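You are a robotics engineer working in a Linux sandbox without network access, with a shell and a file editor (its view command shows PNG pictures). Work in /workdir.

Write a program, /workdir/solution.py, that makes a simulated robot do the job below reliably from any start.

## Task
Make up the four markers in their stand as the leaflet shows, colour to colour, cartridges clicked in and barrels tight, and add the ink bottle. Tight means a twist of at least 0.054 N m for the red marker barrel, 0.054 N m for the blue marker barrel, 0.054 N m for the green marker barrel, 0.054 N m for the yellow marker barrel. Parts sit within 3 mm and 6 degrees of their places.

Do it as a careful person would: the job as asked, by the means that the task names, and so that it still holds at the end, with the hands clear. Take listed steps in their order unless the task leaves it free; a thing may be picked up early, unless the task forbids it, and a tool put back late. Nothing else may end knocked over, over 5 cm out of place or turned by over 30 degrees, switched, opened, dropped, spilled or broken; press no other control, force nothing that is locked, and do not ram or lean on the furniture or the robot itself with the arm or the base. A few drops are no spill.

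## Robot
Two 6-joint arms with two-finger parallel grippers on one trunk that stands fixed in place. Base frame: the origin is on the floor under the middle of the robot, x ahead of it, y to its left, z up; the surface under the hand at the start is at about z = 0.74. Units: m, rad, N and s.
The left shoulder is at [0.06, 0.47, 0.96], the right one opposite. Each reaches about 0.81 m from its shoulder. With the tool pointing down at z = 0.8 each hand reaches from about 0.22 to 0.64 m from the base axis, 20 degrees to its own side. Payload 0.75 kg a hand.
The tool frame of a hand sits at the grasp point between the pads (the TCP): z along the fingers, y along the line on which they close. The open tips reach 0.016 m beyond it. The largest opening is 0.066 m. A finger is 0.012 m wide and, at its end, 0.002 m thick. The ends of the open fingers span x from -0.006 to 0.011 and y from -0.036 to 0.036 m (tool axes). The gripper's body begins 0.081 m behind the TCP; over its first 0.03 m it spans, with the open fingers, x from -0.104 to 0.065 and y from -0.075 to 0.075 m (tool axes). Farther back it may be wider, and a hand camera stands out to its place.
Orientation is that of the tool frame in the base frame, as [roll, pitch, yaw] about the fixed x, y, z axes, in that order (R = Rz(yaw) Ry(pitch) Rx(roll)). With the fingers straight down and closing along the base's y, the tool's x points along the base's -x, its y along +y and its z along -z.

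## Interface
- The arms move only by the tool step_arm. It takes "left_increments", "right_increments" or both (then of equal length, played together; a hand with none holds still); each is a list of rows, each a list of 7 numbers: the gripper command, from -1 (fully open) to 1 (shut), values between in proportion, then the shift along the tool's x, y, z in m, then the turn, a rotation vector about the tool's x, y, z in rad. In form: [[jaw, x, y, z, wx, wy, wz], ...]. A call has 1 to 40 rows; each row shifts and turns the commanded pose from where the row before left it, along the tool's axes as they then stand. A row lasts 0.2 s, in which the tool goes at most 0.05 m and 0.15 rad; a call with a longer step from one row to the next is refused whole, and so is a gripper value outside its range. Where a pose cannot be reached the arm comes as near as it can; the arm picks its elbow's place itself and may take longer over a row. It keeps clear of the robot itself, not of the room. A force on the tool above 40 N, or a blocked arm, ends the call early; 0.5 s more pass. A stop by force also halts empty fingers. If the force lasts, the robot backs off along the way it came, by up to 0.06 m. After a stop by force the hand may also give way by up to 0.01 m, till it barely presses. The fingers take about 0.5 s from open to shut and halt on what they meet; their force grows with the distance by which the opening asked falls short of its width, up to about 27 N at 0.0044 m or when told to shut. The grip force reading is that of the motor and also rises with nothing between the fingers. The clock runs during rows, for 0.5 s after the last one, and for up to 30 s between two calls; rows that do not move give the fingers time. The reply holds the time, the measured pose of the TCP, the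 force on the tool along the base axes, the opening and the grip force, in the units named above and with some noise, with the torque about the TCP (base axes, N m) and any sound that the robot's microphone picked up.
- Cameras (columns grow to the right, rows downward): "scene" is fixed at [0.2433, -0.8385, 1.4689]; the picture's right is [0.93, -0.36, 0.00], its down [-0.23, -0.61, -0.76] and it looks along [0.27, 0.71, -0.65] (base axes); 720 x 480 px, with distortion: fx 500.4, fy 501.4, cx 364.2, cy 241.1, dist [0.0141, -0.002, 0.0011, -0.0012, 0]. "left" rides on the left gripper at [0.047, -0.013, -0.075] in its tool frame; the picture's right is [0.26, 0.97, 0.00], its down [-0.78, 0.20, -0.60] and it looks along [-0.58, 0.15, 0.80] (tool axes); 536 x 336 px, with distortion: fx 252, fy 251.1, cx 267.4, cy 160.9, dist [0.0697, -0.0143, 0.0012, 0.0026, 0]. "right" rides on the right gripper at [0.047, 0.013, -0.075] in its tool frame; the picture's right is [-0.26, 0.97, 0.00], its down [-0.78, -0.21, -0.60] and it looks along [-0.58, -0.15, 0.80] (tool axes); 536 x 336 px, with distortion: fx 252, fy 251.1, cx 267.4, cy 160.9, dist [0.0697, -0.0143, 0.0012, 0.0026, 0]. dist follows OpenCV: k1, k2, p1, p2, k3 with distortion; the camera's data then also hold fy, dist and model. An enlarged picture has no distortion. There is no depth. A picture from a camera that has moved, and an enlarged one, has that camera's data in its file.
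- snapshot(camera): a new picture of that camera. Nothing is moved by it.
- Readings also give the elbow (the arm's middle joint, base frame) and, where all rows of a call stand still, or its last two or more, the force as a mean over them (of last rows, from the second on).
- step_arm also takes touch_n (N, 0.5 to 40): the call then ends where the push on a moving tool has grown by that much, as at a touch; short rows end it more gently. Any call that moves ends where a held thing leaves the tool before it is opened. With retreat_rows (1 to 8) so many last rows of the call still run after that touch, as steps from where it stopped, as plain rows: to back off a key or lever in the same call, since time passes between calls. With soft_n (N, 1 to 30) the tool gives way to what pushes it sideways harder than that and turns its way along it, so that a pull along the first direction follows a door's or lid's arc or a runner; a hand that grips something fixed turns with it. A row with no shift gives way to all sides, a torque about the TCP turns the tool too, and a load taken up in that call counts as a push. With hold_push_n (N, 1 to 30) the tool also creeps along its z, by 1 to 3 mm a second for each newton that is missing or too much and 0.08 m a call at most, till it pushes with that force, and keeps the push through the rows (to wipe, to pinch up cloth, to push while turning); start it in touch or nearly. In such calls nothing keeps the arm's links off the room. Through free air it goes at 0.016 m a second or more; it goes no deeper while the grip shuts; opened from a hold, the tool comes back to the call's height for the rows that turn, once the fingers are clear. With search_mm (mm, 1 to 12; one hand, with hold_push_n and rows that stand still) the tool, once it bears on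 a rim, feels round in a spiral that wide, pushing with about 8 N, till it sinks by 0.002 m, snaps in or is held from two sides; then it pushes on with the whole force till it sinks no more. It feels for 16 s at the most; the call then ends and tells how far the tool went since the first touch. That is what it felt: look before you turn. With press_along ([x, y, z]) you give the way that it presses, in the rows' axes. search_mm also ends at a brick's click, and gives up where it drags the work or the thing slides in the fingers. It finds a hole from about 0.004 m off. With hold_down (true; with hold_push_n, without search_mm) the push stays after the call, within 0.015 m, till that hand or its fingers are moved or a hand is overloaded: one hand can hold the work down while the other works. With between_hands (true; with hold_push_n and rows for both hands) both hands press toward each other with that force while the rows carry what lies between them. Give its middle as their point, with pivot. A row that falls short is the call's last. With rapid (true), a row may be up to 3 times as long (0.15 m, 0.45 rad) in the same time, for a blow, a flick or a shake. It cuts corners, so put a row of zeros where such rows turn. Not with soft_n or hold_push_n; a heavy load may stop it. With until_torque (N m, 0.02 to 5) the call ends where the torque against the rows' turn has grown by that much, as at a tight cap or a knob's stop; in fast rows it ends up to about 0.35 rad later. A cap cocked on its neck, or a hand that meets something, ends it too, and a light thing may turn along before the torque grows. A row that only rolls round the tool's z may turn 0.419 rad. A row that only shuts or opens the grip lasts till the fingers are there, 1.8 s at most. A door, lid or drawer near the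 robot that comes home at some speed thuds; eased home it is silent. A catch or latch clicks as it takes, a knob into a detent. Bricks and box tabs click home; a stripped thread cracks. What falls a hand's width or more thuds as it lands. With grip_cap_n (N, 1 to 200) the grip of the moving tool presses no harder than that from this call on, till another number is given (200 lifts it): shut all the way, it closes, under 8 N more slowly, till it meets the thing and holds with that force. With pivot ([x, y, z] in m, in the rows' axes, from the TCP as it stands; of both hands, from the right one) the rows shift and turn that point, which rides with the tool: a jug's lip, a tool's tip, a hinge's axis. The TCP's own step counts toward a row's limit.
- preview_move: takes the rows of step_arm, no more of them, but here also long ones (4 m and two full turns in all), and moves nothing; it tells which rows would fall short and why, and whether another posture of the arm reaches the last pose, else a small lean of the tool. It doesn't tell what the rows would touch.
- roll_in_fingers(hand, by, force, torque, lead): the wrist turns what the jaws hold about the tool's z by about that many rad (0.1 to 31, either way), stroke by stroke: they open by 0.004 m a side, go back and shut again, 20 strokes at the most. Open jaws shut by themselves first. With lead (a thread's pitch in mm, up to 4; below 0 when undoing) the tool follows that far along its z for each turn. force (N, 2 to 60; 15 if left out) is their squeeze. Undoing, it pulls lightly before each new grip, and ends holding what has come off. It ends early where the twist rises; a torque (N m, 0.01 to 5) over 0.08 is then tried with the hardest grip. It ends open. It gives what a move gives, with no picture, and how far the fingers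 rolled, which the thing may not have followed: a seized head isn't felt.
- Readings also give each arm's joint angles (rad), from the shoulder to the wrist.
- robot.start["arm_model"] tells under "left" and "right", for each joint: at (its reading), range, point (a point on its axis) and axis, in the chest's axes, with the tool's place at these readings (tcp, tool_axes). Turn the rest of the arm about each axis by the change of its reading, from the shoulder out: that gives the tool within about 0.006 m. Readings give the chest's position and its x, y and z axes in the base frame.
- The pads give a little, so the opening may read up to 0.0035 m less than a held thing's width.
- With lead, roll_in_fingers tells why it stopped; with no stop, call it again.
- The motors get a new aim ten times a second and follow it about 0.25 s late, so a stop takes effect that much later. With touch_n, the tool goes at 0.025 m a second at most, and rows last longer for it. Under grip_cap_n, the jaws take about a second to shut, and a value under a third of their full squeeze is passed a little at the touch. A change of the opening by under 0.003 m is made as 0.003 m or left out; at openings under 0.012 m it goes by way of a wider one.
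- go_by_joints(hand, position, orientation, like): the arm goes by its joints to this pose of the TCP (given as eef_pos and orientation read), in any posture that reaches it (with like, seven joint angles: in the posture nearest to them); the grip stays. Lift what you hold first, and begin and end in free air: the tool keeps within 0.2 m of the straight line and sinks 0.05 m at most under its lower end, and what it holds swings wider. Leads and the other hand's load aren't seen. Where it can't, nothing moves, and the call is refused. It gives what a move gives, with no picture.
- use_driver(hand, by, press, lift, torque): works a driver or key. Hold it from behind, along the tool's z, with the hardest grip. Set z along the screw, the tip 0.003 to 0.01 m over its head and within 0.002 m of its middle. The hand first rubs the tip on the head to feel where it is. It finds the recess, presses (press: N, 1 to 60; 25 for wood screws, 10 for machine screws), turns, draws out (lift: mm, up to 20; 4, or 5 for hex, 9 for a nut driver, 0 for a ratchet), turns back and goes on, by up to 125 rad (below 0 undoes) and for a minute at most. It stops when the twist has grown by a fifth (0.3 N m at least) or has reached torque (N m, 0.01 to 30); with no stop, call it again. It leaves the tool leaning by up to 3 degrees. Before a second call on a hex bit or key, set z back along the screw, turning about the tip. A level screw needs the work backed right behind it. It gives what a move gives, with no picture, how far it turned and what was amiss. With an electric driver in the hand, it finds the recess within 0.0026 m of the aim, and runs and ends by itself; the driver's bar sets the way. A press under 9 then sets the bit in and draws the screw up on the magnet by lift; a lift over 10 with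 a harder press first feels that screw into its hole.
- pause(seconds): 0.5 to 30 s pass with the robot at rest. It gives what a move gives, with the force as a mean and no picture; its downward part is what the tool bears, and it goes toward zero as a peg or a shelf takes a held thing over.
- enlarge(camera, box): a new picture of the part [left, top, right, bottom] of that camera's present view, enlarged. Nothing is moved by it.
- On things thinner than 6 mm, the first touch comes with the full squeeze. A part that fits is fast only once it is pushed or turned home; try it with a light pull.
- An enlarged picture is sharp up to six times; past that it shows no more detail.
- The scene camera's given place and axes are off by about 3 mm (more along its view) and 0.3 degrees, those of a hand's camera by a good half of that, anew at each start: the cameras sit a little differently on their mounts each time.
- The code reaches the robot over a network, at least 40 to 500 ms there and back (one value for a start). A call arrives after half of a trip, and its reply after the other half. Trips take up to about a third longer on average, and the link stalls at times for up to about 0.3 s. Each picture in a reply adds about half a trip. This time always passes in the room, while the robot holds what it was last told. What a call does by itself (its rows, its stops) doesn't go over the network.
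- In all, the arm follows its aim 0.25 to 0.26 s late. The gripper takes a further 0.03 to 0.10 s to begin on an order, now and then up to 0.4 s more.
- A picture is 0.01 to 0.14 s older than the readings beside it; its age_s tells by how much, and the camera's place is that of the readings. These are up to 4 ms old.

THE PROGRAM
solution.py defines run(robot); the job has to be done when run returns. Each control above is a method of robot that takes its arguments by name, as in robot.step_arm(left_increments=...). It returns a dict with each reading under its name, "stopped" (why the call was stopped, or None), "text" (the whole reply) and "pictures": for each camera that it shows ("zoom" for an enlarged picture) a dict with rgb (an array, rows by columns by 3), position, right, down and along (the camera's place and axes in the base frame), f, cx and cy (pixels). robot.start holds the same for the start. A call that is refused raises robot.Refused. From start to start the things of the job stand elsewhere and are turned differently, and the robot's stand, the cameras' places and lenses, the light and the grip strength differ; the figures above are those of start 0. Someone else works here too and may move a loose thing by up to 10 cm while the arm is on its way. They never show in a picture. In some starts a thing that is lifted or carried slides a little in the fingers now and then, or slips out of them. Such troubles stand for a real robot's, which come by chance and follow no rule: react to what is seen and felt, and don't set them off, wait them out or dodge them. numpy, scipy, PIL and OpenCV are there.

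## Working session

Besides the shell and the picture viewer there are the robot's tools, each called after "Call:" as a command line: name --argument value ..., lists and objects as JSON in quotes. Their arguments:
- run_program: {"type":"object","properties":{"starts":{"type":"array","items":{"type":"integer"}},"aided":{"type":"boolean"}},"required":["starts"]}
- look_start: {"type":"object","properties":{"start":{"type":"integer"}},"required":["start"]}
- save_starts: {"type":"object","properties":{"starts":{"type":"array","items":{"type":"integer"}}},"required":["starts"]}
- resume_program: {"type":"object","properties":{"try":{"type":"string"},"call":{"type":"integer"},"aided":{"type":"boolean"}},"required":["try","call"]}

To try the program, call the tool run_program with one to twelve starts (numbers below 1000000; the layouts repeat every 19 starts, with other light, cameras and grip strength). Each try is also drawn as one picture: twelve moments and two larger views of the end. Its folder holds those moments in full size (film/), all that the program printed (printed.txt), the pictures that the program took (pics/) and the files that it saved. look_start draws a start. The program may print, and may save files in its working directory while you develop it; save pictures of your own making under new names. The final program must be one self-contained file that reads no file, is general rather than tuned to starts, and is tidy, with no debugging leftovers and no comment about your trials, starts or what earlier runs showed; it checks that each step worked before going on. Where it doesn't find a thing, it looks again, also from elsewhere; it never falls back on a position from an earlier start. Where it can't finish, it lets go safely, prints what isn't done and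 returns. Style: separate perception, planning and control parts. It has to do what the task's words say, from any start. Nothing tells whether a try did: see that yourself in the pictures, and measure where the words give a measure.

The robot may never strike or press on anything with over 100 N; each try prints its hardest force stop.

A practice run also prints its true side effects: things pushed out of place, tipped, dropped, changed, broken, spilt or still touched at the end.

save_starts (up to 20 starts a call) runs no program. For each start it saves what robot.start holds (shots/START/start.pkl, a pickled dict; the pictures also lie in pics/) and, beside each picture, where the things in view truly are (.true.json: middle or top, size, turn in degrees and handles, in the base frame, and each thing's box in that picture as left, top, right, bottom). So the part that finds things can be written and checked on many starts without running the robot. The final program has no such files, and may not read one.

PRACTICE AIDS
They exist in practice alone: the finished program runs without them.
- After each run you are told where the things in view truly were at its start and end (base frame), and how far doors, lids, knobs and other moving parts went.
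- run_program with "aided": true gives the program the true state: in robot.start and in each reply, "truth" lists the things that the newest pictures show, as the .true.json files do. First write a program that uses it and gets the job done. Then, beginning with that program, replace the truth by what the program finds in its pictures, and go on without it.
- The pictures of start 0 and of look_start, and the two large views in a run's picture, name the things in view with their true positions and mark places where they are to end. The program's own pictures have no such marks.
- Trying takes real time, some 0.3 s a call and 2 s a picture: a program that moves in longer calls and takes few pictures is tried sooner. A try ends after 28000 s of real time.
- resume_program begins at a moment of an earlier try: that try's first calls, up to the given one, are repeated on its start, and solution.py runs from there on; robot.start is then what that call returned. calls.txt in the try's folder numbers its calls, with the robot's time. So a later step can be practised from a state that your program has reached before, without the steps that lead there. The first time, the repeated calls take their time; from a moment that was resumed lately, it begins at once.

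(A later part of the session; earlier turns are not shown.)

```bash
cd /workdir; cat src/i_job.py; cat exp/base3.py exp/g1.py exp/g2.py; cat tools/l.sh tools/m.py
```

```text
# ======================================================================
# The job
# ======================================================================

UPRIGHT_REACH, BOTTLE_REACH, LEANING_REACH = 0.58, 0.68, 0.725   # from a shoulder, as the fingers lean more and more
SETBACKS = 7   # per part, before it is given up


class Job:
    """The left hand fetches nibs and cartridges; the right one, which reaches the stand upright, does the rest."""

    def __init__(self, robot):
        self.link, self.scene = Link(robot), Scene()
        chest = np.array(robot.start["chest position"], float)
        self.hands = [Hand(Arm(self.link, name, Kinematics(robot.start["arm_model"][name], chest)), self.scene)
                      for name in ("left", "right")]
        self.left, self.right = self.hands
        self.left.partner, self.right.partner = self.right, self.left
        self.arms = [hand.kin for hand in self.hands]
        self.home, self.current, self.strokes = None, None, 0

    def working(self, hand):
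        """A hand, with the other one out of its way."""
        hand.partner.park()
        return hand

    def hand_of(self, kin):
        return self.working(self.hands[self.arms.index(kin)])

    # ---- finding things

    def scene_view(self):
        view = View(self.link.call("snapshot", camera="scene")["pictures"]["scene"])
        view.white = white_of(view)
        return view

    def look_at(self, target, unlike=()):
        """A picture of a place by the hand that is nearer to it, or else by the other; None if neither can."""
        for hand in sorted(self.hands, key=lambda hand: norm(target - hand.kin.shoulder)):
            view = self.working(hand).look_at(target, unlike=unlike)
            if view:
                return view
        return None

    def locate_stand(self, hand=None):
        """Find the stand, first about where it was and then all over the table."""
        scene, views = self.scene, []
        places = [scene.stand[:3, 3]] * 2 + [np.array([x, y, STAND_TOP]) for x in (0.42, 0.55) for y in (0.0, -0.15, 0.15)]
        for place in places:
            view = hand.look_at(place) if hand and not views else self.look_at(place, views)
            fit = view and find_stand(view, scene.filled())
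            dbg("locate", view, fit, scene.stand)
            if fit:
                scene.put_stand(fit.T)
                return
            views += [view] if view else []
            hand = None
        raise Trouble("the stand isn't to be found")

    def calibrate_arms(self):
        """Learn both arms' errors from the stand. Returns the pictures taken."""
        scene = self.scene
        scene.stand = stand_pose([0.5, 0.0, 0.0])
        for hand in self.hands:
            hand.park()
        fit = find_stand(self.scene_view())
        if fit:
            scene.put_stand(fit.T)
        else:
            self.locate_stand()
        for _ in range(3):
            seen = [self.working(hand).sightings() for hand in self.hands]
            if all(len(sightings) >= 4 for _, sightings in seen):
                group = [sighting for _, sightings in seen for sighting in sightings]
                place = calibrate([group])[0]
                misfits = [norm(sighting.misfit(place)) for sighting in group]
                dbg("calibrated", place, np.round(misfits, 1))
                if np.percentile(misfits, 80) < 8:
                    scene.put_stand(stand_pose(place))
                    return [hand.arm.corrected(view) for hand, (views, _) in zip(self.hands, seen) for view in views]
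                for kin in self.arms:
                    kin.set_errors(np.zeros(18))
            self.locate_stand()
        raise Trouble("the arms couldn't be calibrated")

    def view_board(self, hand):
        """Pictures that take in the whole of the board on a hand's side."""
        self.working(hand)
        return [view for y in (0.25, 0.45) for view in [hand.look_at(np.array([0.45, hand.side * y, BOARD_TOP]), 0.36)] if view]

    def survey(self, earlier):
        """Find the boards, the parts on them and the table's edge."""
        scene, every = self.scene, list(earlier)
        for hand, shapes in ((self.right, (BARREL, BOTTLE)), (self.left, (NIB, CARTRIDGE))):
            views = self.view_board(hand)
            fit = find_board(views, hand.side)
            board = fit.T if fit else shift(0.45, hand.side * 0.35, BOARD_TOP)
            for x, y in ((-0.11, -0.06), (-0.11, 0.06), (0.03, 0.06), (0.03, -0.06)):
                views += [view for view in [hand.look_at(apply(board, [x, y, 0.0]), unlike=views[2:])] if view]
            fit = find_board(views, hand.side)
            if fit:
                scene.put_board(hand.side, fit.T)
                scene.back = max(scene.back, fit.T[0, 3] + BOARD_HALF[0] + 0.06)
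            for view in views: dbg("survey", view, None, None)
            self.take_stock(views[2:], [part for part in scene.parts.values() if part.shape in shapes])
            for view in views[2:]:
                scene.add_collars(find_collars(view, scene.on_board))
            every += views
        front = find_front(every)
        scene.front = front if front else min([board[0, 3] - BOARD_HALF[0] for board in scene.boards.values()], default=0.3)
        scene.unseen, self.home = 0.0, scene.stand
        dbg("front", front, scene.back)

    def take_stock(self, views, parts):
        """Place each of some missing parts where the pictures show it best and no other part is."""
        scene = self.scene
        found = [(fit, part) for part in parts
                 for fit in agreed_parts(views, part.shape, part.colour, scene.floors_near, scene.in_work_area)]
        for fit, part in sorted(found, key=lambda pair: -pair[0].score):
            middle = apply(fit.T, EZ * part.shape.length / 2)
            taken = any(other.colour == part.colour and other.shape is not COLLAR and norm(other.middle - middle) < 0.03
                        for other in scene.things())
            if part.T is None and fit.score > 0.2 and not taken:
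                scene.rest(part, fit.T)
                dbg("stock", part, fit.score)

    def search(self, part):
        """Look for a missing part, first where it last was and then farther and farther from there."""
        scene, views = self.scene, []
        if part.last_seen is not None and scene.on_board(part.last_seen):   # the whole board may have been moved
            hand = min(self.hands, key=lambda hand: norm(part.last_seen - hand.kin.shoulder))
            fit = find_board(self.view_board(hand), hand.side)
            dbg("board", fit and place_of(fit.T), place_of(scene.boards[hand.side]))
            if fit and norm(fit.T[:2, 3] - scene.boards.get(hand.side, fit.T)[:2, 3]) > 0.006:
                scene.put_board(hand.side, fit.T)
        last = scene.stand[:3, 3] if part.last_seen is None else part.last_seen
        last = np.array([*last[:2], BOARD_TOP])
        places = sorted((np.array([x, y, BOARD_TOP]) for x in (scene.front + 0.08, scene.front + 0.25)
                         for y in np.arange(-0.6, 0.61, 0.15)), key=lambda place: norm(place - last))
        for place in [last] + places:
            for _ in range(2):
                view = self.look_at(place, views[-1:])
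                views += [view] if view else []
                if view: dbg("search", view, None, None)
            self.take_stock(views[-2:], [part])
            if part.T is not None:
                return
        part.setbacks += 3
        raise Trouble(f"the {part.name} isn't to be found")

    # ---- the steps

    def slide_stand(self, shortfall):
        """Slide the stand, with whichever hands are free, until a measure of its place is met. Returns whether it is."""
        scene = self.scene
        for _ in range(8):
            if shortfall(planar(scene.stand[:3, 3]), heading(scene.stand[:3, 0])) <= 0:
                return True
            stroke = next_stroke(scene, [hand.kin for hand in self.hands if not hand.held], shortfall)
            if stroke is None or self.strokes >= 30:
                break
            self.strokes += 1
            dbg("stroke", stroke)
            hand = self.hand_of(stroke.kin)
            hand.shove(stroke)
            self.locate_stand(hand)
        return False

    def fetch(self, parts):
        """Take up the handiest of some loose parts."""
        self.current, pick = best_move(self.arms, self.scene, parts)
        if pick is None:
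            self.current = part = min(parts, key=lambda part: part.setbacks)
            part.lose()
            raise Trouble(f"there is no way to take the {part.name}")
        part, hand = self.current, self.hand_of(pick.kin)
        hand.arm.grip(pick.opening)
        hand.inspect(part, pick.tool)
        pick = best_move(self.arms, self.scene, [part])[1]
        if pick is None:
            raise Trouble(f"there is no room to take the {part.name}")
        dbg("pick", part, pick)
        hand = self.hand_of(pick.kin)
        hand.take(part, pick)
        if pick.leave is None:
            hand.check_held()
        else:
            hand.put_down(pick.leave)

    def deliver(self, hand):
        """Bring the part that a hand holds to its seat, by way of the other hand if need be."""
        part = self.current = hand.held
        if best_seating(hand.kin, self.scene, part, hand.grasp) is None:
            self.working(hand).partner.receive()
            hand = hand.partner
        self.working(hand).insert()
        hand.check_seat(part, RESTS_BELOW[part.shape])

    def fasten(self, part):
        self.current = part
        if part.shape is CARTRIDGE and not part.clicked:
            self.working(self.right).click_in(part)
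        elif part.shape is BARREL:
            self.working(self.right).screw_on(part)
            self.right.check_seat(part, 0.003)
        part.done = True
        dbg("done", part)

    def workable(self, shape):
        """A measure of how far places of the stand are from letting the arms fit a kind of part and what follows it."""
        scene, right = self.scene, self.right.kin
        if shape is BOTTLE:
            return within_reach(scene, [scene.parts[BOTTLE, None]], [(right, BOTTLE_REACH)])
        reaches = [(right, UPRIGHT_REACH)] + ([] if shape is BARREL else [(self.left.kin, LEANING_REACH)])
        return within_reach(scene, [scene.parts[BARREL, colour] for colour in COLOURS], reaches)

    def advance(self, parts):
        """Do the next thing toward getting some parts of one kind into the stand."""
        self.slide_stand(self.workable(parts[0].shape))
        holding = [hand for hand in self.hands if hand.held]
        seated = [part for part in parts if part.in_stand]
        missing = [part for part in parts if part.T is None]
        if holding:
            self.deliver(holding[0])
        elif seated:
            self.fasten(seated[0])
        elif missing:
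            self.current = missing[0]
            self.search(missing[0])
        else:
            self.fetch(parts)

    def lay_down(self, hand):
        part = hand.held
        T = best_laying(hand.kin, self.scene, part, hand.grasp)
        if T is None:
            raise Trouble(f"there is no place to leave the {part.name}")
        self.working(hand).put_down(T)
        part.lose()

    def recover(self, trouble):
        """Get both hands into free air and catch up with what has changed."""
        print(f"setback: {trouble}")
        dbg("trouble", trouble)
        if self.current:
            self.current.setbacks += 1
        for hand in sorted(self.hands, key=lambda hand: bool(hand.held)):
            if not hand.parked():
                hand.retreat()
        for hand in self.hands:
            hand.park()
        self.locate_stand()
        for hand in self.hands:
            hand.fumbles += 1
            if hand.held and hand.fumbles > 2:
                self.lay_down(hand)

    def due(self, shape):
        """The parts of a kind that are still to be fitted and can be."""
        under = {CARTRIDGE: NIB, BARREL: CARTRIDGE}.get(shape)
        return [part for part in self.scene.parts.values() if part.shape is shape and not part.done
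                and part.setbacks < SETBACKS and (under is None or self.scene.parts[under, part.colour].done)]

    def attempt(self, step, *arguments):
        """Run a step; after a setback, recover. Returns whether the step went through."""
        self.current = None
        try:
            step(*arguments)
            return True
        except Trouble as trouble:
            try:
                self.recover(trouble)
            except Trouble as further:
                print(f"setback: {further}")
                dbg("trouble", further)
            return False

    def prepare(self):
        self.survey(self.calibrate_arms())

    def fit_all(self, shape):
        for _ in range(60):
            if not self.due(shape):
                break
            self.attempt(self.advance, self.due(shape))

    def return_stand(self):
        for _ in range(2):
            if self.attempt(self.slide_stand, near_to(self.home)):
                break

    def review(self, part):
        self.current = part
        self.working(self.right).check_seat(part, 0.003, at_hand=False)

    def assemble(self):
        """Fit the parts in the leaflet's order, put the stand back, and make good what a last look finds amiss."""
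        for _ in range(2):
            for shape in (NIB, CARTRIDGE, BARREL):
                self.fit_all(shape)
            if self.workable(BOTTLE)(planar(self.home[:3, 3]), heading(self.home[:3, 0])) < -0.02:
                self.return_stand()   # the empty recess gives the fingers a hold
            self.fit_all(BOTTLE)
            self.return_stand()
            shown = [part for part in self.scene.parts.values() if part.done and part.shape in (BARREL, BOTTLE)]
            if all([self.attempt(self.review, part) for part in shown]):
                break

    def finish(self):
        """Lay down whatever is still held, get the hands clear and tell what isn't done."""
        for hand in self.hands * 2:
            if hand.still_holds():
                self.attempt(self.lay_down, hand)
        for hand in self.hands:
            self.attempt(hand.park)
        left_over = [part.name for part in self.scene.parts.values() if not part.done]
        print("not fitted: " + ", ".join(left_over) if left_over else "all parts are fitted")
        if self.home is not None and near_to(self.home)(planar(self.scene.stand[:3, 3]), heading(self.scene.stand[:3, 0])) > 0.01:
            print("the stand isn't back in its place")


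def run(robot):
    job = Job(robot)
    if any(job.attempt(job.prepare) for _ in range(3)):
        job.assemble()
    job.finish()

import pickle,time,traceback
np.set_printoptions(precision=4,suppress=True,linewidth=220)
_Link=Link
class Link(_Link):
    def __init__(s,robot): super().__init__(robot);s.truth={};s.n=0;s.nv=0;s.note(robot.start);K_[0]=s
    def note(s,r):
        for t in (r.get('truth') or []): s.truth[t['name']]=t
    def call(s,n,**k):
        s.n+=1;r=super().call(n,**k);s.note(r)
        for key in r:
            if not (key in USUAL or key.split('_',1)[-1] in USUAL or 'allow a turn' in key or 'it has an f' in key or 'it sank' in str(r[key])): log('   !',s.n,key,str(r[key])[:300])
        for line in r.get('text','').splitlines():
            if not line.startswith(('left_','right_','chest','left joints','right joints','picture','time_s','truth')) and line.split(':')[0] not in r and line.strip(): log('   ?',s.n,line[:300])
        return r
USUAL={'eef_pos','orientation','force','ft_torque','gripper_width','gripper_force','joint angles','elbow','time_s','stopped','text','pictures','truth','chest position','chest axes','mean force','taken','stops so far'}
K_=[None];QUIET=set();LOG=[None]
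def log(*a):
    if LOG[0] is None: LOG[0]=open('log.txt','w')
    print(*a,file=LOG[0],flush=True)
def mm(T): return (untwist(T)*[1000,1000,1000,57.3,57.3,57.3]).round(1)
def keep(k,tag,v,**x):
    w=copy.copy(v);w.rgb=w.rgb.astype(np.uint8);w.maps={};w.hidden=None if w.hidden is None else w.hidden.astype(np.uint8)
    k.nv+=1;pickle.dump((tag,w.__dict__,x),open(f'view_{k.nv:03d}_{tag}.pkl','wb'))
def tru(k,n): t=k.truth.get(n);return t and (t['centre'],t['yaw'],t['tilt'])
def true_pose(t,K):
    c=np.array(t['centre'])
    if t['tilt']>45:
        z=-flat(np.radians(t['yaw']+90));x=np.cross(EZ,z);return pose(np.column_stack([x,np.cross(z,x),z]),c-z*K.length/2)
    return pose(rot(EZ*np.radians(t['yaw'])),c-EZ*K.length/2)
def rel(k,p):
    if p.name not in k.truth or 'marker stand' not in k.truth: return ''
    t=k.truth[p.name];s=k.truth['marker stand'];S=pose(rot(EZ*np.radians(s['yaw'])),np.array(s['centre'])+[0,0,.02])
    return ((apply(inv(S),t['centre'])-[SOCKET_X.get(p.colour,RECESS_X),0,p.shape.length/2+SEAT_HEIGHT[p.shape]])*1000).round(1).tolist(),round(wrap(t['yaw']-s['yaw'],60),1),t['tilt']
def said(text): return ' | '.join(l for l in text.splitlines() if not l.startswith(('left_','right_','chest','left joints','right joints','picture','time_s','truth')))[:500]
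def save(job,tag):
    k=job.link;r,s=k.robot,k.state;k.robot=k.state=None
    ids={id(x):n for n,x in dict(NIB=NIB,CARTRIDGE=CARTRIDGE,BARREL=BARREL,BOTTLE=BOTTLE,COLLAR=COLLAR).items()}
    class P(pickle.Pickler):
        def persistent_id(s,o):
            if isinstance(o,type) and o.__name__ in globals() and globals()[o.__name__] is o: return o.__name__
            return ids.get(id(o))
    P(open(f'state_{tag}.pkl','wb')).dump(job);k.robot,k.state=r,s;log('SAVED',tag,'call',k.n,k.state['time_s'])
def restore(robot,f):
    class U(pickle.Unpickler):
        def persistent_load(s,n): return globals()[n]
    job=U(open(f,'rb')).load();k=K_[0]=job.link;k.robot=robot;k.state=robot.start
    for h in job.hands: h.arm.aim_known=False;h.__dict__.setdefault('fumbles',0);h.arm.__dict__.setdefault('extra_lag',np.zeros((2,6)))
    return job
JOB=[None]
def dbg(tag,a,b=None,c=None,part=None):
    k=K_[0];head=f'{k.n} {tag}'
    if tag in QUIET: return
    if tag=='follow':
        pickle.dump((k.n,a.name,a.joints,a.aim,a.sense,b,a.aim_known,a.kin.shoulder_load(a.joints),a.lead(a.joints,a.sense)),open('follow.pkl','ab'))
    elif isinstance(a,Arm):
        T=a.tool;log(' ',head,a.name[0],'' if b is None else (-a.gap_to(b,np.zeros(3) if c is None else c)[:3]*1000).round(1).tolist(),'lag',((a.aim-a.joints-a.friction(a.joints)[0])*1000).round().astype(int).tolist(),'w',a.opening)
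    elif isinstance(a,View):
        keep(k,tag,a,T=b and b.T,kind=part and part.shape.kind,colour=part and part.colour,prior=c)
        if c is not None: log(' ',head,f'v{k.nv}',b and (mm(inv(c)@b.T).tolist(),round(b.support,2),b.count),(rel(k,part) if tag=='seat' else tru(k,part.name) or '') if part else (tru(k,'marker stand') or '', b and place_of(b.T)) if tag=='locate' else '')
    elif tag=='stock':
        t=k.truth.get(a.name);log(' ',head,a.name,round(b,2),a.middle.round(3),'up' if a.upright else 'lying',t and ((a.middle-t['centre'])*1000).round())
    elif tag=='pick': log(head,a.name,'L' if b.kin.shoulder[1]>0 else 'R','merit',round(b.merit,2),'tilt',round(math.degrees(angle_between(b.tool[:3,2],-EZ))),'open',round(b.opening*1000),'RESTAGE' if b.leave is not None else '',k.state['time_s'])
    elif tag=='stroke':
        p=apply(inv(JOB[0].scene.stand),a.start);log(head,'L' if a.kin.shoulder[1]>0 else 'R',(('recess' if p[0]>0 else 'red') if a.in_hole else f'side {p.round(2)}'),(a.stations[1]-a.stations[0]).round(3),'lean',round(math.degrees(angle_between(a.R[:,2],-EZ))),'to',place_of(a.stand))
    elif tag=='done': log(head,a.name,rel(k,a),k.state['time_s'],'cpu',round(time.process_time()));save(JOB[0],a.name.replace(' ','_'))
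    elif tag=='stage': pass
    elif tag=='trouble': log('TROUBLE',head,a,[f'{f.name}' for f in traceback.extract_tb(a.__traceback__)][1:]);print('   at call',k.n)
    else: log(' ',head,a,b if b is not None else '')
def run(robot):
    job=JOB[0]=Job(robot)
    if any(job.attempt(job.prepare) for _ in range(3)):
        save(job,'survey');job.assemble()
    job.finish()
    print('cpu',round(time.process_time()))
def run(robot):
    job=JOB[0]=restore(robot,'/workdir/runs/038_start9/state_survey.pkl');sc=job.scene
    for shape in (NIB,CARTRIDGE):
        for _ in range(14):
            if job.due(shape): job.attempt(job.advance,job.due(shape))
    print('left:',[p.name for p in sc.parts.values() if not p.done],round(time.process_time()))
#!/bin/bash
# l.sh run from to : log lines with call numbers in a range
f=$(ls -d /workdir/runs/$1* | head -1)/log.txt
grep -v "it has an f\| said \|since the first touch\|SAVED" $f | awk -v a=${2:-0} -v b=${3:-99999} '{n=($1=="TROUBLE"||$1=="!"||$1=="?")?$2:$1; if(n>=a&&n<=b) print}' | sed 's/  */ /g; s/, /,/g' | cut -c1-${W:-170}
exec(open('/workdir/tools/dev.py').read())
V=views('',os.environ.get('RUN'));sel=[]
for a in sys.argv[1:]:
    sel+=[v for v in V if (a.isdigit() and int(v.file.split('view_')[1][:3])==int(a)) or v.tag==a]
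sel=(sel or V)[:12];ims=[]
for v in sel:
    K={k.kind:k for k in(NIB,CARTRIDGE,BARREL,BOTTLE)}.get(v.x.get('kind'));T=v.x.get('T')
    im=u8(v) if T is None or os.environ.get('RAW') else draw(v,(lambda e:K.outline(e,v.x['colour'])) if K else stand_outline,T)
    ims.append(cv2.resize(im,(536,336),interpolation=cv2.INTER_AREA))
print([v.file.split('view_')[1][:-4] for v in sel]);mont(ims,'v/a.png',min(3,len(ims)),float(os.environ.get('SC',.9)))
```

```bash
cd /workdir; cat src/f_plan.py
```

```text
# ======================================================================
# Planning: the scene, and what the hand would touch in it
# ======================================================================


BODY_FRONT, BODY_TOP = 0.19, 0.855   # the robot's own trunk, with the margin that the arms keep from it
SEAT_HEIGHT = {NIB: -0.030, CARTRIDGE: 0.012, BARREL: 0.012, BOTTLE: -0.012}   # of each part's foot, over the stand's top


def frustum(z0, x0, y0, z1, x1, y1, spacing):
    """Points all over a block with a rectangle at each end; lengths in mm, the result in m."""
    counts = [int(size / spacing) + 2 for size in (np.ptp([*x0, *x1]), np.ptp([*y0, *y1]), abs(z1 - z0))]
    u, v, w = (grid.ravel() for grid in np.meshgrid(*(np.linspace(0, 1, count) for count in counts)))
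    ends = [np.column_stack([x[0] + u * (x[1] - x[0]), y[0] + v * (y[1] - y[0]), np.full(len(u), z)])
            for x, y, z in ((x0, y0, z0), (x1, y1, z1))]
    return (ends[0] + w[:, None] * (ends[1] - ends[0]))[(u * (1 - u) * v * (1 - v) * w * (1 - w)) == 0] / 1000


def block(x, y, z, spacing=11):
    return frustum(z[0], x, y, z[1], x, y, spacing)


def finger_points(fineness):
    return np.vstack([frustum(17.4, (-1.7, 8), (0, 2), 0, (-8, 11.6), (0, 9.5), 5 / fineness),
                      frustum(0, (-8, 11.6), (0, 9.5), -25, (-19, 18), (2, 21), 8 / fineness),
                      frustum(-25, (-24, 24), (3, 24), -68, (-30, 32), (6, 31), 11 / fineness)])


FINGER, FINE_FINGER = finger_points(1), finger_points(3)
HAND_BODY = np.vstack([block((-38, 35), (-81, 81), (-65, -100)), block((35, 69), (-32, 32), (-62, -92)),
                       block((-113, -60), (-28, 28), (-86, -137)), block((-60, 15), (-30, 30), (-100, -130), 15),
                       block((-40, 40), (-40, 40), (-130, -240), 20)])


def hand_points(opening, finger=FINGER):
    finger = finger + EY * opening / 2
    return np.vstack([finger, finger * [1, -1, 1], HAND_BODY])


def box_distance(points, half):
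    beyond = np.abs(points) - half
    return np.linalg.norm(np.maximum(beyond, 0), axis=-1) + np.minimum(beyond.max(-1), 0)


class Part:
    """A part and its pose, which is None while the part is in a hand or its whereabouts are unknown."""

    def __init__(self, shape, colour=None, T=None):
        self.shape, self.colour, self.T = shape, colour, T
        self.name = f"{colour} {shape.kind}" if colour else shape.kind
        self.in_stand = self.clicked = self.done = False
        self.last_seen, self.setbacks = None, 0

    def lose(self):
        self.last_seen, self.T, self.in_stand, self.done = self.middle, None, False, False

    @property
    def middle(self):
        return apply(self.T, EZ * self.shape.length / 2)

    @property
    def upright(self):
        return self.T[2, 2] > 0.8

    def distance(self, points):
        local = apply(inv(self.T), points)
        low, high, radius = self.shape.cylinders.T
        out = np.hypot(local[:, 0], local[:, 1])[:, None] - radius
        beyond = np.maximum(low - local[:, 2:], local[:, 2:] - high)
        return float(np.min(np.hypot(np.maximum(out, 0), np.maximum(beyond, 0)) + np.minimum(np.maximum(out, beyond), 0)))


class Scene:
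    """What is known of the things on the table."""

    def __init__(self):
        self.stand = None
        self.parts = {(shape, colour): Part(shape, colour) for shape in (NIB, CARTRIDGE, BARREL) for colour in COLOURS}
        self.parts[BOTTLE, None] = Part(BOTTLE)
        self.collars, self.boards = [], {}
        self.front, self.back = 0.3, 0.62
        self.unseen = 0.84   # the height up to which things that haven't been found yet may stand
        self.level = 0.0   # how much higher than their nominal heights the floors appeared at the last close look

    def things(self):
        return [part for part in [*self.parts.values(), *self.collars] if part.T is not None]

    def floors_near(self, point):
        """The heights that a part seen at about a point may rest on."""
        return sorted(set(self.floor(point + 0.015 * ring(4))))

    def in_work_area(self, point):
        return self.front - 0.1 < point[0] < self.back - 0.02 and abs(point[1]) < 0.9

    def on_board(self, point):
        return self.floor(point) == BOARD_TOP

    def add_collars(self, poses):
        for T in poses:
            if all(norm(T[:3, 3] - old.T[:3, 3]) > 0.018 for old in self.collars):
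                self.collars.append(Part(COLLAR, None, T))

    def rest(self, part, T, close=False):
        """Take a loose part to be at a pose, set down flat if it nearly is. A close look tells the floor's level."""
        part.T, part.in_stand = T, False
        axis = EZ if part.upright else unit(T[:3, 2] * [1, 1, 0])
        under = part.shape.length / 2 if part.upright else part.shape.radius
        afloat = part.middle[2] - under - self.floor(part.middle)
        if angle_between(axis, T[:3, 2]) < 0.09 and abs(afloat) < 0.006:
            if close:
                self.level = float(np.clip(afloat, -0.003, 0.003))
            middle = part.middle + EZ * (self.level - afloat)
            part.T = pose(turn_between(T[:3, 2], axis) @ T[:3, :3], middle - axis * part.shape.length / 2)

    def put_stand(self, T):
        """Take the stand, with all that is in it, to be at a new pose."""
        T = stand_pose(place_of(T))
        for part in self.things():
            if part.in_stand:
                part.T = T @ inv(self.stand) @ part.T
        self.stand = T

    def put_board(self, side, T):
        """Take a board, with all that is on it, to be at a new pose."""
        T = stand_pose(place_of(T)) @ shift(z=BOARD_TOP - STAND_TOP)
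        if side in self.boards:
            move, back = T @ inv(self.boards[side]), inv(self.boards[side])
            for part in [*self.parts.values(), *self.collars]:
                where = part.last_seen if part.T is None else part.middle
                if where is not None and np.all(np.abs(apply(back, where)[:2]) < BOARD_HALF):
                    part.T, part.last_seen = None if part.T is None else move @ part.T, apply(move, where)
        self.boards[side] = T

    @staticmethod
    def socket(part):
        """Where along the stand a part belongs."""
        return RECESS_X if part.shape is BOTTLE else SOCKET_X[part.colour]

    def seat(self, part):
        """A part's pose once it is in place."""
        return self.stand @ shift(self.socket(part), 0.0, SEAT_HEIGHT[part.shape])

    def put_in(self, part):
        part.T, part.in_stand = self.seat(part), True

    def filled(self):
        return [part.colour or "bottle" for part in self.things() if part.in_stand]

    def floor(self, points):
        """Height of the table, or of the board or the stand on it, under points."""
        points = np.asarray(points, float)
        height = np.full(points.shape[:-1], TABLE_Z)
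        tops = [(board, BOARD_HALF, BOARD_TOP) for board in self.boards.values()] + [(self.stand, STAND_HALF, STAND_TOP)]
        for T, half, top in tops:
            height[np.all(np.abs(apply(inv(T), points)[..., :2]) < half, axis=-1)] = top
        return height

    def clearance(self, points, ignore=(), enough=0.03):
        """Least distance of points from the scene, up to `enough`; `ignore` may hold parts, "stand" and "floor"."""
        least = min(enough, np.min(self.back + 0.25 * (points[:, 2] - TABLE_Z) - points[:, 0]))
        points = points[points[:, 2] < 0.885 + enough]
        if not len(points):
            return least
        least = min(least, np.min(np.maximum(points[:, 0] - BODY_FRONT, points[:, 2] - BODY_TOP)),
                    points[:, 2].min() - self.unseen)
        if "floor" not in ignore:
            least = min(least, np.min(points[:, 2] - self.floor(points)) - self.level)
        if "stand" not in ignore:
            local = apply(inv(self.stand), points) + EZ * STAND_HEIGHT / 2
            least = min(least, box_distance(local, (*STAND_HALF, STAND_HEIGHT / 2)).min())
        for part in self.things():
            if part not in ignore:
                near = np.abs(points - part.middle).max(1) < part.shape.length / 2 + part.shape.radius + max(least, 0)
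                if near.any():
                    least = min(least, part.distance(points[near]) + (0.0 if part.upright else 0.002))
        return least


def grasp_pose(lean, height, pad=PAD):
    """A part's pose in the tool frame when pinched at a height; at a positive lean its foot is on the camera's side."""
    up = np.array([-math.sin(lean), 0.0, -math.cos(lean)])
    return pose(np.column_stack([EY, np.cross(up, EY), up]), pad - up * height)


def arm_points(kin, q, points):
    """Points over an arm's forearm and its hand."""
    elbow, wrist = kin.chain(q)[:2]
    forearm = np.linspace(elbow, wrist, 12)[:, None] + 0.035 * np.vstack([np.eye(3), -np.eye(3)])
    return np.vstack([forearm.reshape(-1, 3), apply(kin.forward(q), points)])


def route(kin, scene, start, goal, points, others, margin=0.012):
    """Joint stations that take the hand through free air, clear of the `others` points too, or None."""
    others = cKDTree(others)

    def gap(q):
        cloud = arm_points(kin, q, points)
        return min(scene.clearance(cloud), others.query(cloud, distance_upper_bound=0.06)[0].min() - 0.02)

    def free(a, b):
        count = int(np.max(np.abs(b - a) * [30, 30, 25, 8, 12, 8])) + 2
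        needed = np.minimum(margin, np.minimum(gap(a) + 0.004 * np.arange(count), gap(b) + 0.004 * np.arange(count)[::-1]))
        return all(gap(a + (b - a) * k / (count - 1)) > needed[k] - 0.003 for k in range(count))

    def lifted(q, height):
        over = kin.inverse(raised(kin.forward(q), height))
        return over if over is not None else q - np.array([0, height / 0.5, 0, 0, 0, 0])

    if free(start, goal):
        return [goal]
    for height in (0.04, 0.08, 0.13, 0.2):
        first, last = lifted(start, height), lifted(goal, height)
        if free(start, first) and free(last, goal):
            for tuck in (0.0, 0.25, 0.5):
                middle = (first + last) / 2 - np.array([0, tuck, -0.5 * tuck, 0, 0, 0])
                if free(first, middle) and free(middle, last):
                    return [first, middle, last, goal]
    return None


def merit(kin, scene, poses, points, ignore=()):
    """How good a run of tool poses is for the arm's joints and for clearance (up to 2), or None if it won't do."""
    leeway, gap = 0.25, 0.008
    joints = [kin.inverse(T, 0.04) for T in poses]
    if any(q is None for q in joints) or np.ptp(joints, axis=0).max() > 0.9:
        return None
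    for T, q in zip(poses, joints):
        leeway, gap = min(leeway, kin.leeway(q)), scene.clearance(apply(T, points), ignore, gap)
        if gap < 0.0012:
            return None
    return math.sqrt(leeway / 0.25) + math.sqrt(gap / 0.008)


class Pick:
    """A way to pinch a part: the arm, the tool's pose, the part's width there and the opening to come in with."""

    def __init__(self, merit, kin, tool, width, opening):
        self.merit, self.kin, self.tool, self.width, self.opening = merit, kin, tool, width, opening
        self.leave = None   # where the part is to be put down again, if it is only being moved


def best_pick(options):
    return max(options, key=lambda pick: pick.merit, default=None)


def best_of(ways):
    return max(ways, key=lambda way: way[0], default=None)


def try_pick(kin, scene, part, tool, width, cost=0.0):
    """The pick near a tool pose with the widest opening that there is room for, if there is any."""
    if tool[2, 2] > -0.5 or kin.inverse(tool, 0.04) is None:
        return None
    for slack in (0.016, 0.011, 0.007):
        opening = min(width + slack, FULL_OPENING)
        tips = apply(tool, [[x, side * opening / 2, TIP_Z] for side in (-1, 1) for x in TIP_X])
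        lift = max(0.0, np.max(scene.floor(tips) + scene.level + 0.0025 - tips[:, 2]))
        if not part.upright and tips[:, 2].reshape(2, 2).min(1).mean() + lift > apply(tool, PAD)[2] - 0.0018:
            continue
        T = raised(tool, lift)
        poses = [T, backed(T, 0.02), backed(T, 0.05), raised(T, GRIPS[part.shape][3])]
        value = merit(kin, scene, poses, hand_points(opening), [part])
        if value is not None:
            return Pick(value + 40 * slack - cost, kin, T, width, opening)
    return None


def picks(kin, scene, part, lean, height, cost=0.0, skew=0.0):
    """The ways to pinch a part across its axis at a height, the fingers leaning to it by an angle.

    With a skew they come askew to a lying part, which then swivels as they shut.
    """
    low, high, radii = part.shape.cylinders.T
    width = 2 * radii[(high > height - 0.0065) & (part.upright | (low < height + 0.0065))].max()
    if not part.upright:
        level = math.atan2(-part.T[2, 0], part.T[2, 1])
        turns = [(level + flip + tilt, 3 * abs(tilt)) for flip in (0.0, math.pi) for tilt in (0.0, -0.15, 0.15)]
    elif part.shape is NIB:
        turns = [(turn, 0.0) for turn in np.arange(6) * math.pi / 3 + math.pi / 6]
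    else:
        turns = [(turn, 0.0) for turn in np.arange(24) * math.pi / 12]
    pinch = apply(part.T, EZ * height)
    T = pose(rot(EZ * skew), pinch) @ pose(p=-pinch) @ part.T
    width = (width + 0.014 * abs(math.sin(skew))) / math.cos(skew)
    options = (try_pick(kin, scene, part, turned(T, turn) @ inv(grasp_pose(math.radians(lean), height)), width,
                        cost + extra) for turn, extra in turns)
    return [pick for pick in options if pick]


def lengthwise_picks(kin, scene, part, cost):
    """The ways to pinch a short lying part by its two ends."""
    if part.upright or part.shape.length > FULL_OPENING - 0.01:
        return []
    options = []
    for sign, tilt in itertools.product((1, -1), (0.0, -0.3, 0.3)):
        y = sign * part.T[:3, 2]
        z = rot(y * tilt) @ unit(y * y[2] - EZ)
        tool = pose(np.column_stack([np.cross(y, z), y, z]), part.middle) @ pose(p=-PAD)
        options.append(try_pick(kin, scene, part, tool, part.shape.length, cost + abs(tilt)))
    return [pick for pick in options if pick]


def placements(kin, scene, part, grasp, target, turns, lift, ignore=()):
    """The ways (merit, tool pose) to put a held part at a target, turned about its axis by any of the given angles."""
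    points = hand_points(2 * part.shape.radius + 0.009)
    for turn in turns:
        tool = turned(target, turn) @ inv(grasp)
        value = merit(kin, scene, [tool, backed(tool, 0.03), raised(tool, lift)], points, [part, *ignore])
        if value is not None:
            yield value, tool


def in_sight(view, points):
    """Share of some points that a picture shows clear of its borders and of the fingers."""
    pixels = view.pixels(points)
    ahead = apply(inv(view.frame), points)[:, 2] > 0.02
    return float(np.mean(ahead & view.inside(pixels, 8) & (view.sample(pixels, view.hidden) < 0.5)))


def facing(mount, target, azimuth, elevation, distance, spin=0.0, row=-0.22):
    """The tool pose whose camera looks down at a target, which then shows a little above the picture's middle."""
    ray = mount[:3, :3] @ unit([0.0, row, 1.0])
    sight = flat(azimuth) * math.cos(elevation) - EZ * math.sin(elevation)
    R = pointing(azimuth, 0.0, spin)
    R = turn_between(R @ ray, sight) @ R
    return pose(R, target - distance * sight - R @ mount[:3, 3])


def viewpoints(kin, mount, scene, target, distances, points, elevations=(0.8, 1.1, 1.4)):
    """Joint angles from which the hand's camera has a target in view, with the hand well clear of everything."""
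    found = []
    for distance, elevation, azimuth, spin in itertools.product(
            distances, elevations, np.arange(12) * math.pi / 6, np.arange(4) * math.pi / 2):
        tool = facing(mount, target, azimuth, elevation, distance, spin)
        q = kin.inverse(tool, 0.15) if tool[2, 2] < -0.6 else None
        if q is not None and abs(q[3]) < 1.8 and abs(q[5]) < 2.6:
            cloud = apply(tool, points)
            if cloud[:, 2].min() > 0.85 and scene.clearance(cloud) > 0.025:
                found.append(q)
    return found


def effort(a, b):
    return norm((a - b) * [2.0, 2.0, 2.0, 1.0, 1.0, 0.7])


def varied_tour(options, start, count):
    """Some of the given joint angles, as unlike each other as may be, in a handy order."""
    chosen, tour = [min(options, key=lambda q: effort(q, start))], [start]
    while len(chosen) < count:
        chosen.append(max(options, key=lambda q: min(effort(q, other) for other in chosen)))
    while chosen:
        tour.append(chosen.pop(int(np.argmin([effort(q, tour[-1]) for q in chosen]))))
    return tour[1:]


# Per kind of part: the height at which to pinch it, the leans of the fingers to it (degrees, the best first) when
# it stands and when it lies, and how far to lift it.
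GRIPS = {NIB: (0.038, (30, 20, 40, 50, 10, 0), (48, 52, 44, 56, 60, 64), 0.04),
         CARTRIDGE: (0.053, (15, 20, 10, 25, 30, 0, 36, 42), (50, 54, 46, 58, 62), 0.035),
         BARREL: (0.070, (0, 10, 20, 30, 40), (50, 54, 46, 58, 62), 0.045),
         BOTTLE: (0.055, (0, 10, 20, 30, 40), (50, 54, 46, 58, 62), 0.04)}
OFFER_LEANS = (110, 120, 100, 130, 90)   # of fingers that take a lying part to hand it on, away from its top
OFFER_HEIGHT = {NIB: 0.023, CARTRIDGE: 0.030, BARREL: 0.038, BOTTLE: 0.022}
MEETING_HEIGHT, MEETING_SLACK = 0.90, 0.012
HOVER = 0.006   # of a part's foot over what it goes into


def entry_height(shape):
    """How far over its seat a part is when its foot is level with the top of what it goes into."""
    below = {CARTRIDGE: NIB, BARREL: CARTRIDGE}.get(shape)
    return (SEAT_HEIGHT[below] + below.length if below else 0.0) - SEAT_HEIGHT[shape]


def best_seating(kin, scene, part, grasp):
    """The best way (merit, tool pose) to bring a part in a given grasp to its seat, or None."""
    turns = np.arange(6) * math.pi / 3 if part.shape is NIB else np.arange(24) * math.pi / 12
    short = 0.005 if part.shape is NIB else 0.0
    options = placements(kin, scene, part, grasp, raised(scene.seat(part), short), turns,
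                         entry_height(part.shape) + HOVER + 0.008 - short)
    return best_of((value, raised(tool, -short)) for value, tool in options)


def best_transfer(kin, scene, part, quick=False):
    """The best pick from which a part can go straight to its seat, or None."""
    height, standing, lying_down, _ = GRIPS[part.shape]
    leans, options = standing if part.upright else lying_down, []
    for rank, lean in enumerate(leans[:3] if quick else leans):
        pick = best_pick(picks(kin, scene, part, lean, height, 0.06 * rank))
        seating = pick and best_seating(kin, scene, part, inv(pick.tool) @ part.T)
        if seating:
            pick.merit += seating[0] - 2
            options.append(pick)
    return best_pick(options)


def free_spots(scene, part, near):
    """Places on the boards and on the table next to them with room for a part, the nearest to a point first."""
    spots = []
    for board in scene.boards.values():
        for x, y in itertools.product(np.arange(-0.12, 0.13, 0.03), np.arange(-0.21, 0.22, 0.03)):
            spot = apply(board, [x, y, 0.0])
            around = spot + ring(8) * (part.shape.length / 2 + 0.008)
            floors = scene.floor(around)
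            spot[2] = around[:, 2] = floors.max() + 0.01
            if np.ptp(floors) == 0 and floors[0] < STAND_TOP and around[:, 0].min() > scene.front + 0.01:
                if scene.clearance(np.vstack([around, spot]), [part, "floor"]) > 0.008:
                    spots.append(spot - EZ * 0.01)
    return sorted(spots, key=lambda spot: norm(spot - near))


def best_restaging(kin, scene, part, onward):
    """A pick that moves a part to where `onward()` finds a good way to take it, or None."""
    height, standing, _, lift = GRIPS[part.shape]
    if part.upright:
        options = [pick for rank, lean in enumerate(standing) for pick in picks(kin, scene, part, lean, height, 0.06 * rank)]
    else:
        options = lengthwise_picks(kin, scene, part, 0.7)
        for skew in (0.0, 0.35, -0.35, 0.7, -0.7):
            for lean, share in itertools.product((90, 75, 105, 60, 120, 45, 135), (0.6, 0.75, 0.45, 0.87, 0.96)):
                cost = 0.004 * abs(lean - 90) + abs(share - 0.6)
                options += picks(kin, scene, part, lean, share * part.shape.length, cost, skew)
            if options:
                break
    pick = best_pick(options)
    if pick is None:
        return None
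    was, ways = part.T, []
    ground = pose(p=[*part.middle[:2], apply(was, part.shape.hull())[:, 2].min()])
    for rank, spot in enumerate(free_spots(scene, part, part.middle)[::2]):
        for turn in np.arange(-3, 5) * math.pi / 4:
            move = pose(rot(EZ * turn), spot) @ inv(ground)
            tool = move @ pick.tool
            down = merit(kin, scene, [tool, raised(tool, lift)], hand_points(pick.opening), [part, "floor"])
            if down is not None:
                part.T = move @ was
                following = onward()
                part.T = was
                if following:
                    ways.append((down + following.merit - 0.03 * rank - 0.03 * abs(turn), move @ was))
        if len(ways) > 8:
            break
    if not ways:
        return None
    pick.leave = best_of(ways)[1]
    return pick


def meetings(shape, given):
    """The grasps (merit, grasp) in which a second hand can take a part by its top from a hand that holds it."""
    width = 2 * shape.radius
    other = cKDTree(apply(inv(given), hand_points(width + 0.004, FINE_FINGER)))
    points, found = np.vstack([hand_points(width), hand_points(width + MEETING_SLACK)]), []
    needed = np.where(points[:, 2] > -0.012, 0.0025, 0.012)
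    turns = np.arange(6) * math.pi / 3 + math.pi / 6 if shape is NIB else np.arange(12) * math.pi / 6
    for lean, turn in itertools.product((0, 15, 30), turns):
        grasp = turned(grasp_pose(math.radians(lean), GRIPS[shape][0]), turn)
        room = min(np.min(other.query(apply(inv(grasp), points - EZ * back), distance_upper_bound=0.04)[0] / needed)
                   for back in (0.0, 0.015, 0.04))
        if room > 1:
            found.append((0.5 * min(room, 2.5) - 0.02 * abs(lean - 15), grasp))
    return sorted(found, key=lambda way: -way[0])


def best_handover(giver, taker, scene, part, given):
    """The best way (merit, giver's tool pose, taker's grasp) to pass a held part on in the air, or None."""
    ways, side = [], np.sign(taker.shoulder[1])
    for value, grasp in meetings(part.shape, given):
        seating = best_seating(taker, scene, part, grasp)
        if seating is None:
            continue
        for x, azimuth, tilt, spin in itertools.product((0.37, 0.43), -side * np.radians([60, 90, 120]),
                                                        (0.4, 0.7, 1.0), np.arange(12) * math.pi / 6):
            taking = pose(pointing(azimuth, tilt, spin), [x, 0.0, MEETING_HEIGHT])
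            giving = taking @ grasp @ inv(given)
            joints = [giver.inverse(giving, 0.15), taker.inverse(taking, 0.15)]
            if all(q is not None for q in joints) and giver.inverse(backed(giving, 0.08), 0.1) is not None:
                if taker.inverse(backed(taking, 0.08), 0.1) is not None:
                    ease = sum(min(kin.leeway(q), 0.4) - 0.1 * abs(q[3]) for kin, q in zip((giver, taker), joints))
                    ways.append((value + seating[0] + ease, giving, grasp))
        if len(ways) > 40:
            break
    for way in sorted(ways, key=lambda way: -way[0]):
        if all(scene.clearance(apply(T, hand_points(0.03))) > 0.02 for T in (way[1], way[1] @ given @ inv(way[2]))):
            return way
    return None


def best_offer(giver, taker, scene, part, quick=False):
    """The best pick of a lying part from which the other hand can take it over and seat it, or None."""
    options = [pick for rank, lean in enumerate(OFFER_LEANS[:1] if quick else OFFER_LEANS) for sign in (1, -1)
               for pick in picks(giver, scene, part, sign * lean, OFFER_HEIGHT[part.shape], 0.08 * rank)]
    for pick in sorted(options, key=lambda pick: -pick.merit)[:4]:
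        if quick or best_handover(giver, taker, scene, part, inv(pick.tool) @ part.T):
            return pick
    return None


def best_fetch(arms, scene, part, quick=False):
    """The best pick by one of the arms (left, right) from which a part gets to its seat, or None."""
    options = []
    for giver, taker in (arms, arms[::-1]):
        ways = [(best_transfer(giver, scene, part, quick), giver, 0.0 if part.upright else 1.5)]
        if not part.upright:
            ways.append((best_offer(giver, taker, scene, part, quick), taker, 0.0))
        for pick, seater, cost in ways:
            if pick:
                pick.merit -= cost + 0.5 * (seater is arms[0])
                options.append(pick)
    return best_pick(options)


def best_move(arms, scene, parts):
    """Which of some loose parts to take next and how: on to its seat if any can be, else to a better place."""
    options = [(part, best_fetch(arms, scene, part)) for part in parts]
    if not any(pick for _, pick in options):
        options = [(part, best_restaging(kin, scene, part, lambda: best_fetch(arms, scene, part, True)))
                   for part in parts for kin in arms]
    return max(((part, pick) for part, pick in options if pick), default=(None, None),
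               key=lambda option: option[1].merit - option[0].setbacks)


def best_laying(kin, scene, part, grasp):
    """The pose in which to leave a held part at a free spot so that it has the least way to fall, or None."""
    points, ways = hand_points(2 * part.shape.radius + 0.012), []
    hull = apply(grasp, part.shape.hull())
    for spot in free_spots(scene, part, kin.shoulder + 0.45 * EX)[:12]:
        for tilt, spin in itertools.product((0.0, 0.45, 0.9), np.arange(4) * math.pi / 2):
            R = pointing(heading(spot - kin.shoulder), tilt, spin)
            middle, under = R @ hull.mean(0), min((hull @ R[2]).min(), (points @ R[2]).min() - 0.004)
            tool = pose(R, spot - [middle[0], middle[1], under])
            value = merit(kin, scene, [tool, raised(tool, 0.04)], points, [part])
            if value is not None:
                ways.append((value - 100 * (middle[2] - under), tool @ grasp))
    return best_of(ways)[1] if ways else None
```

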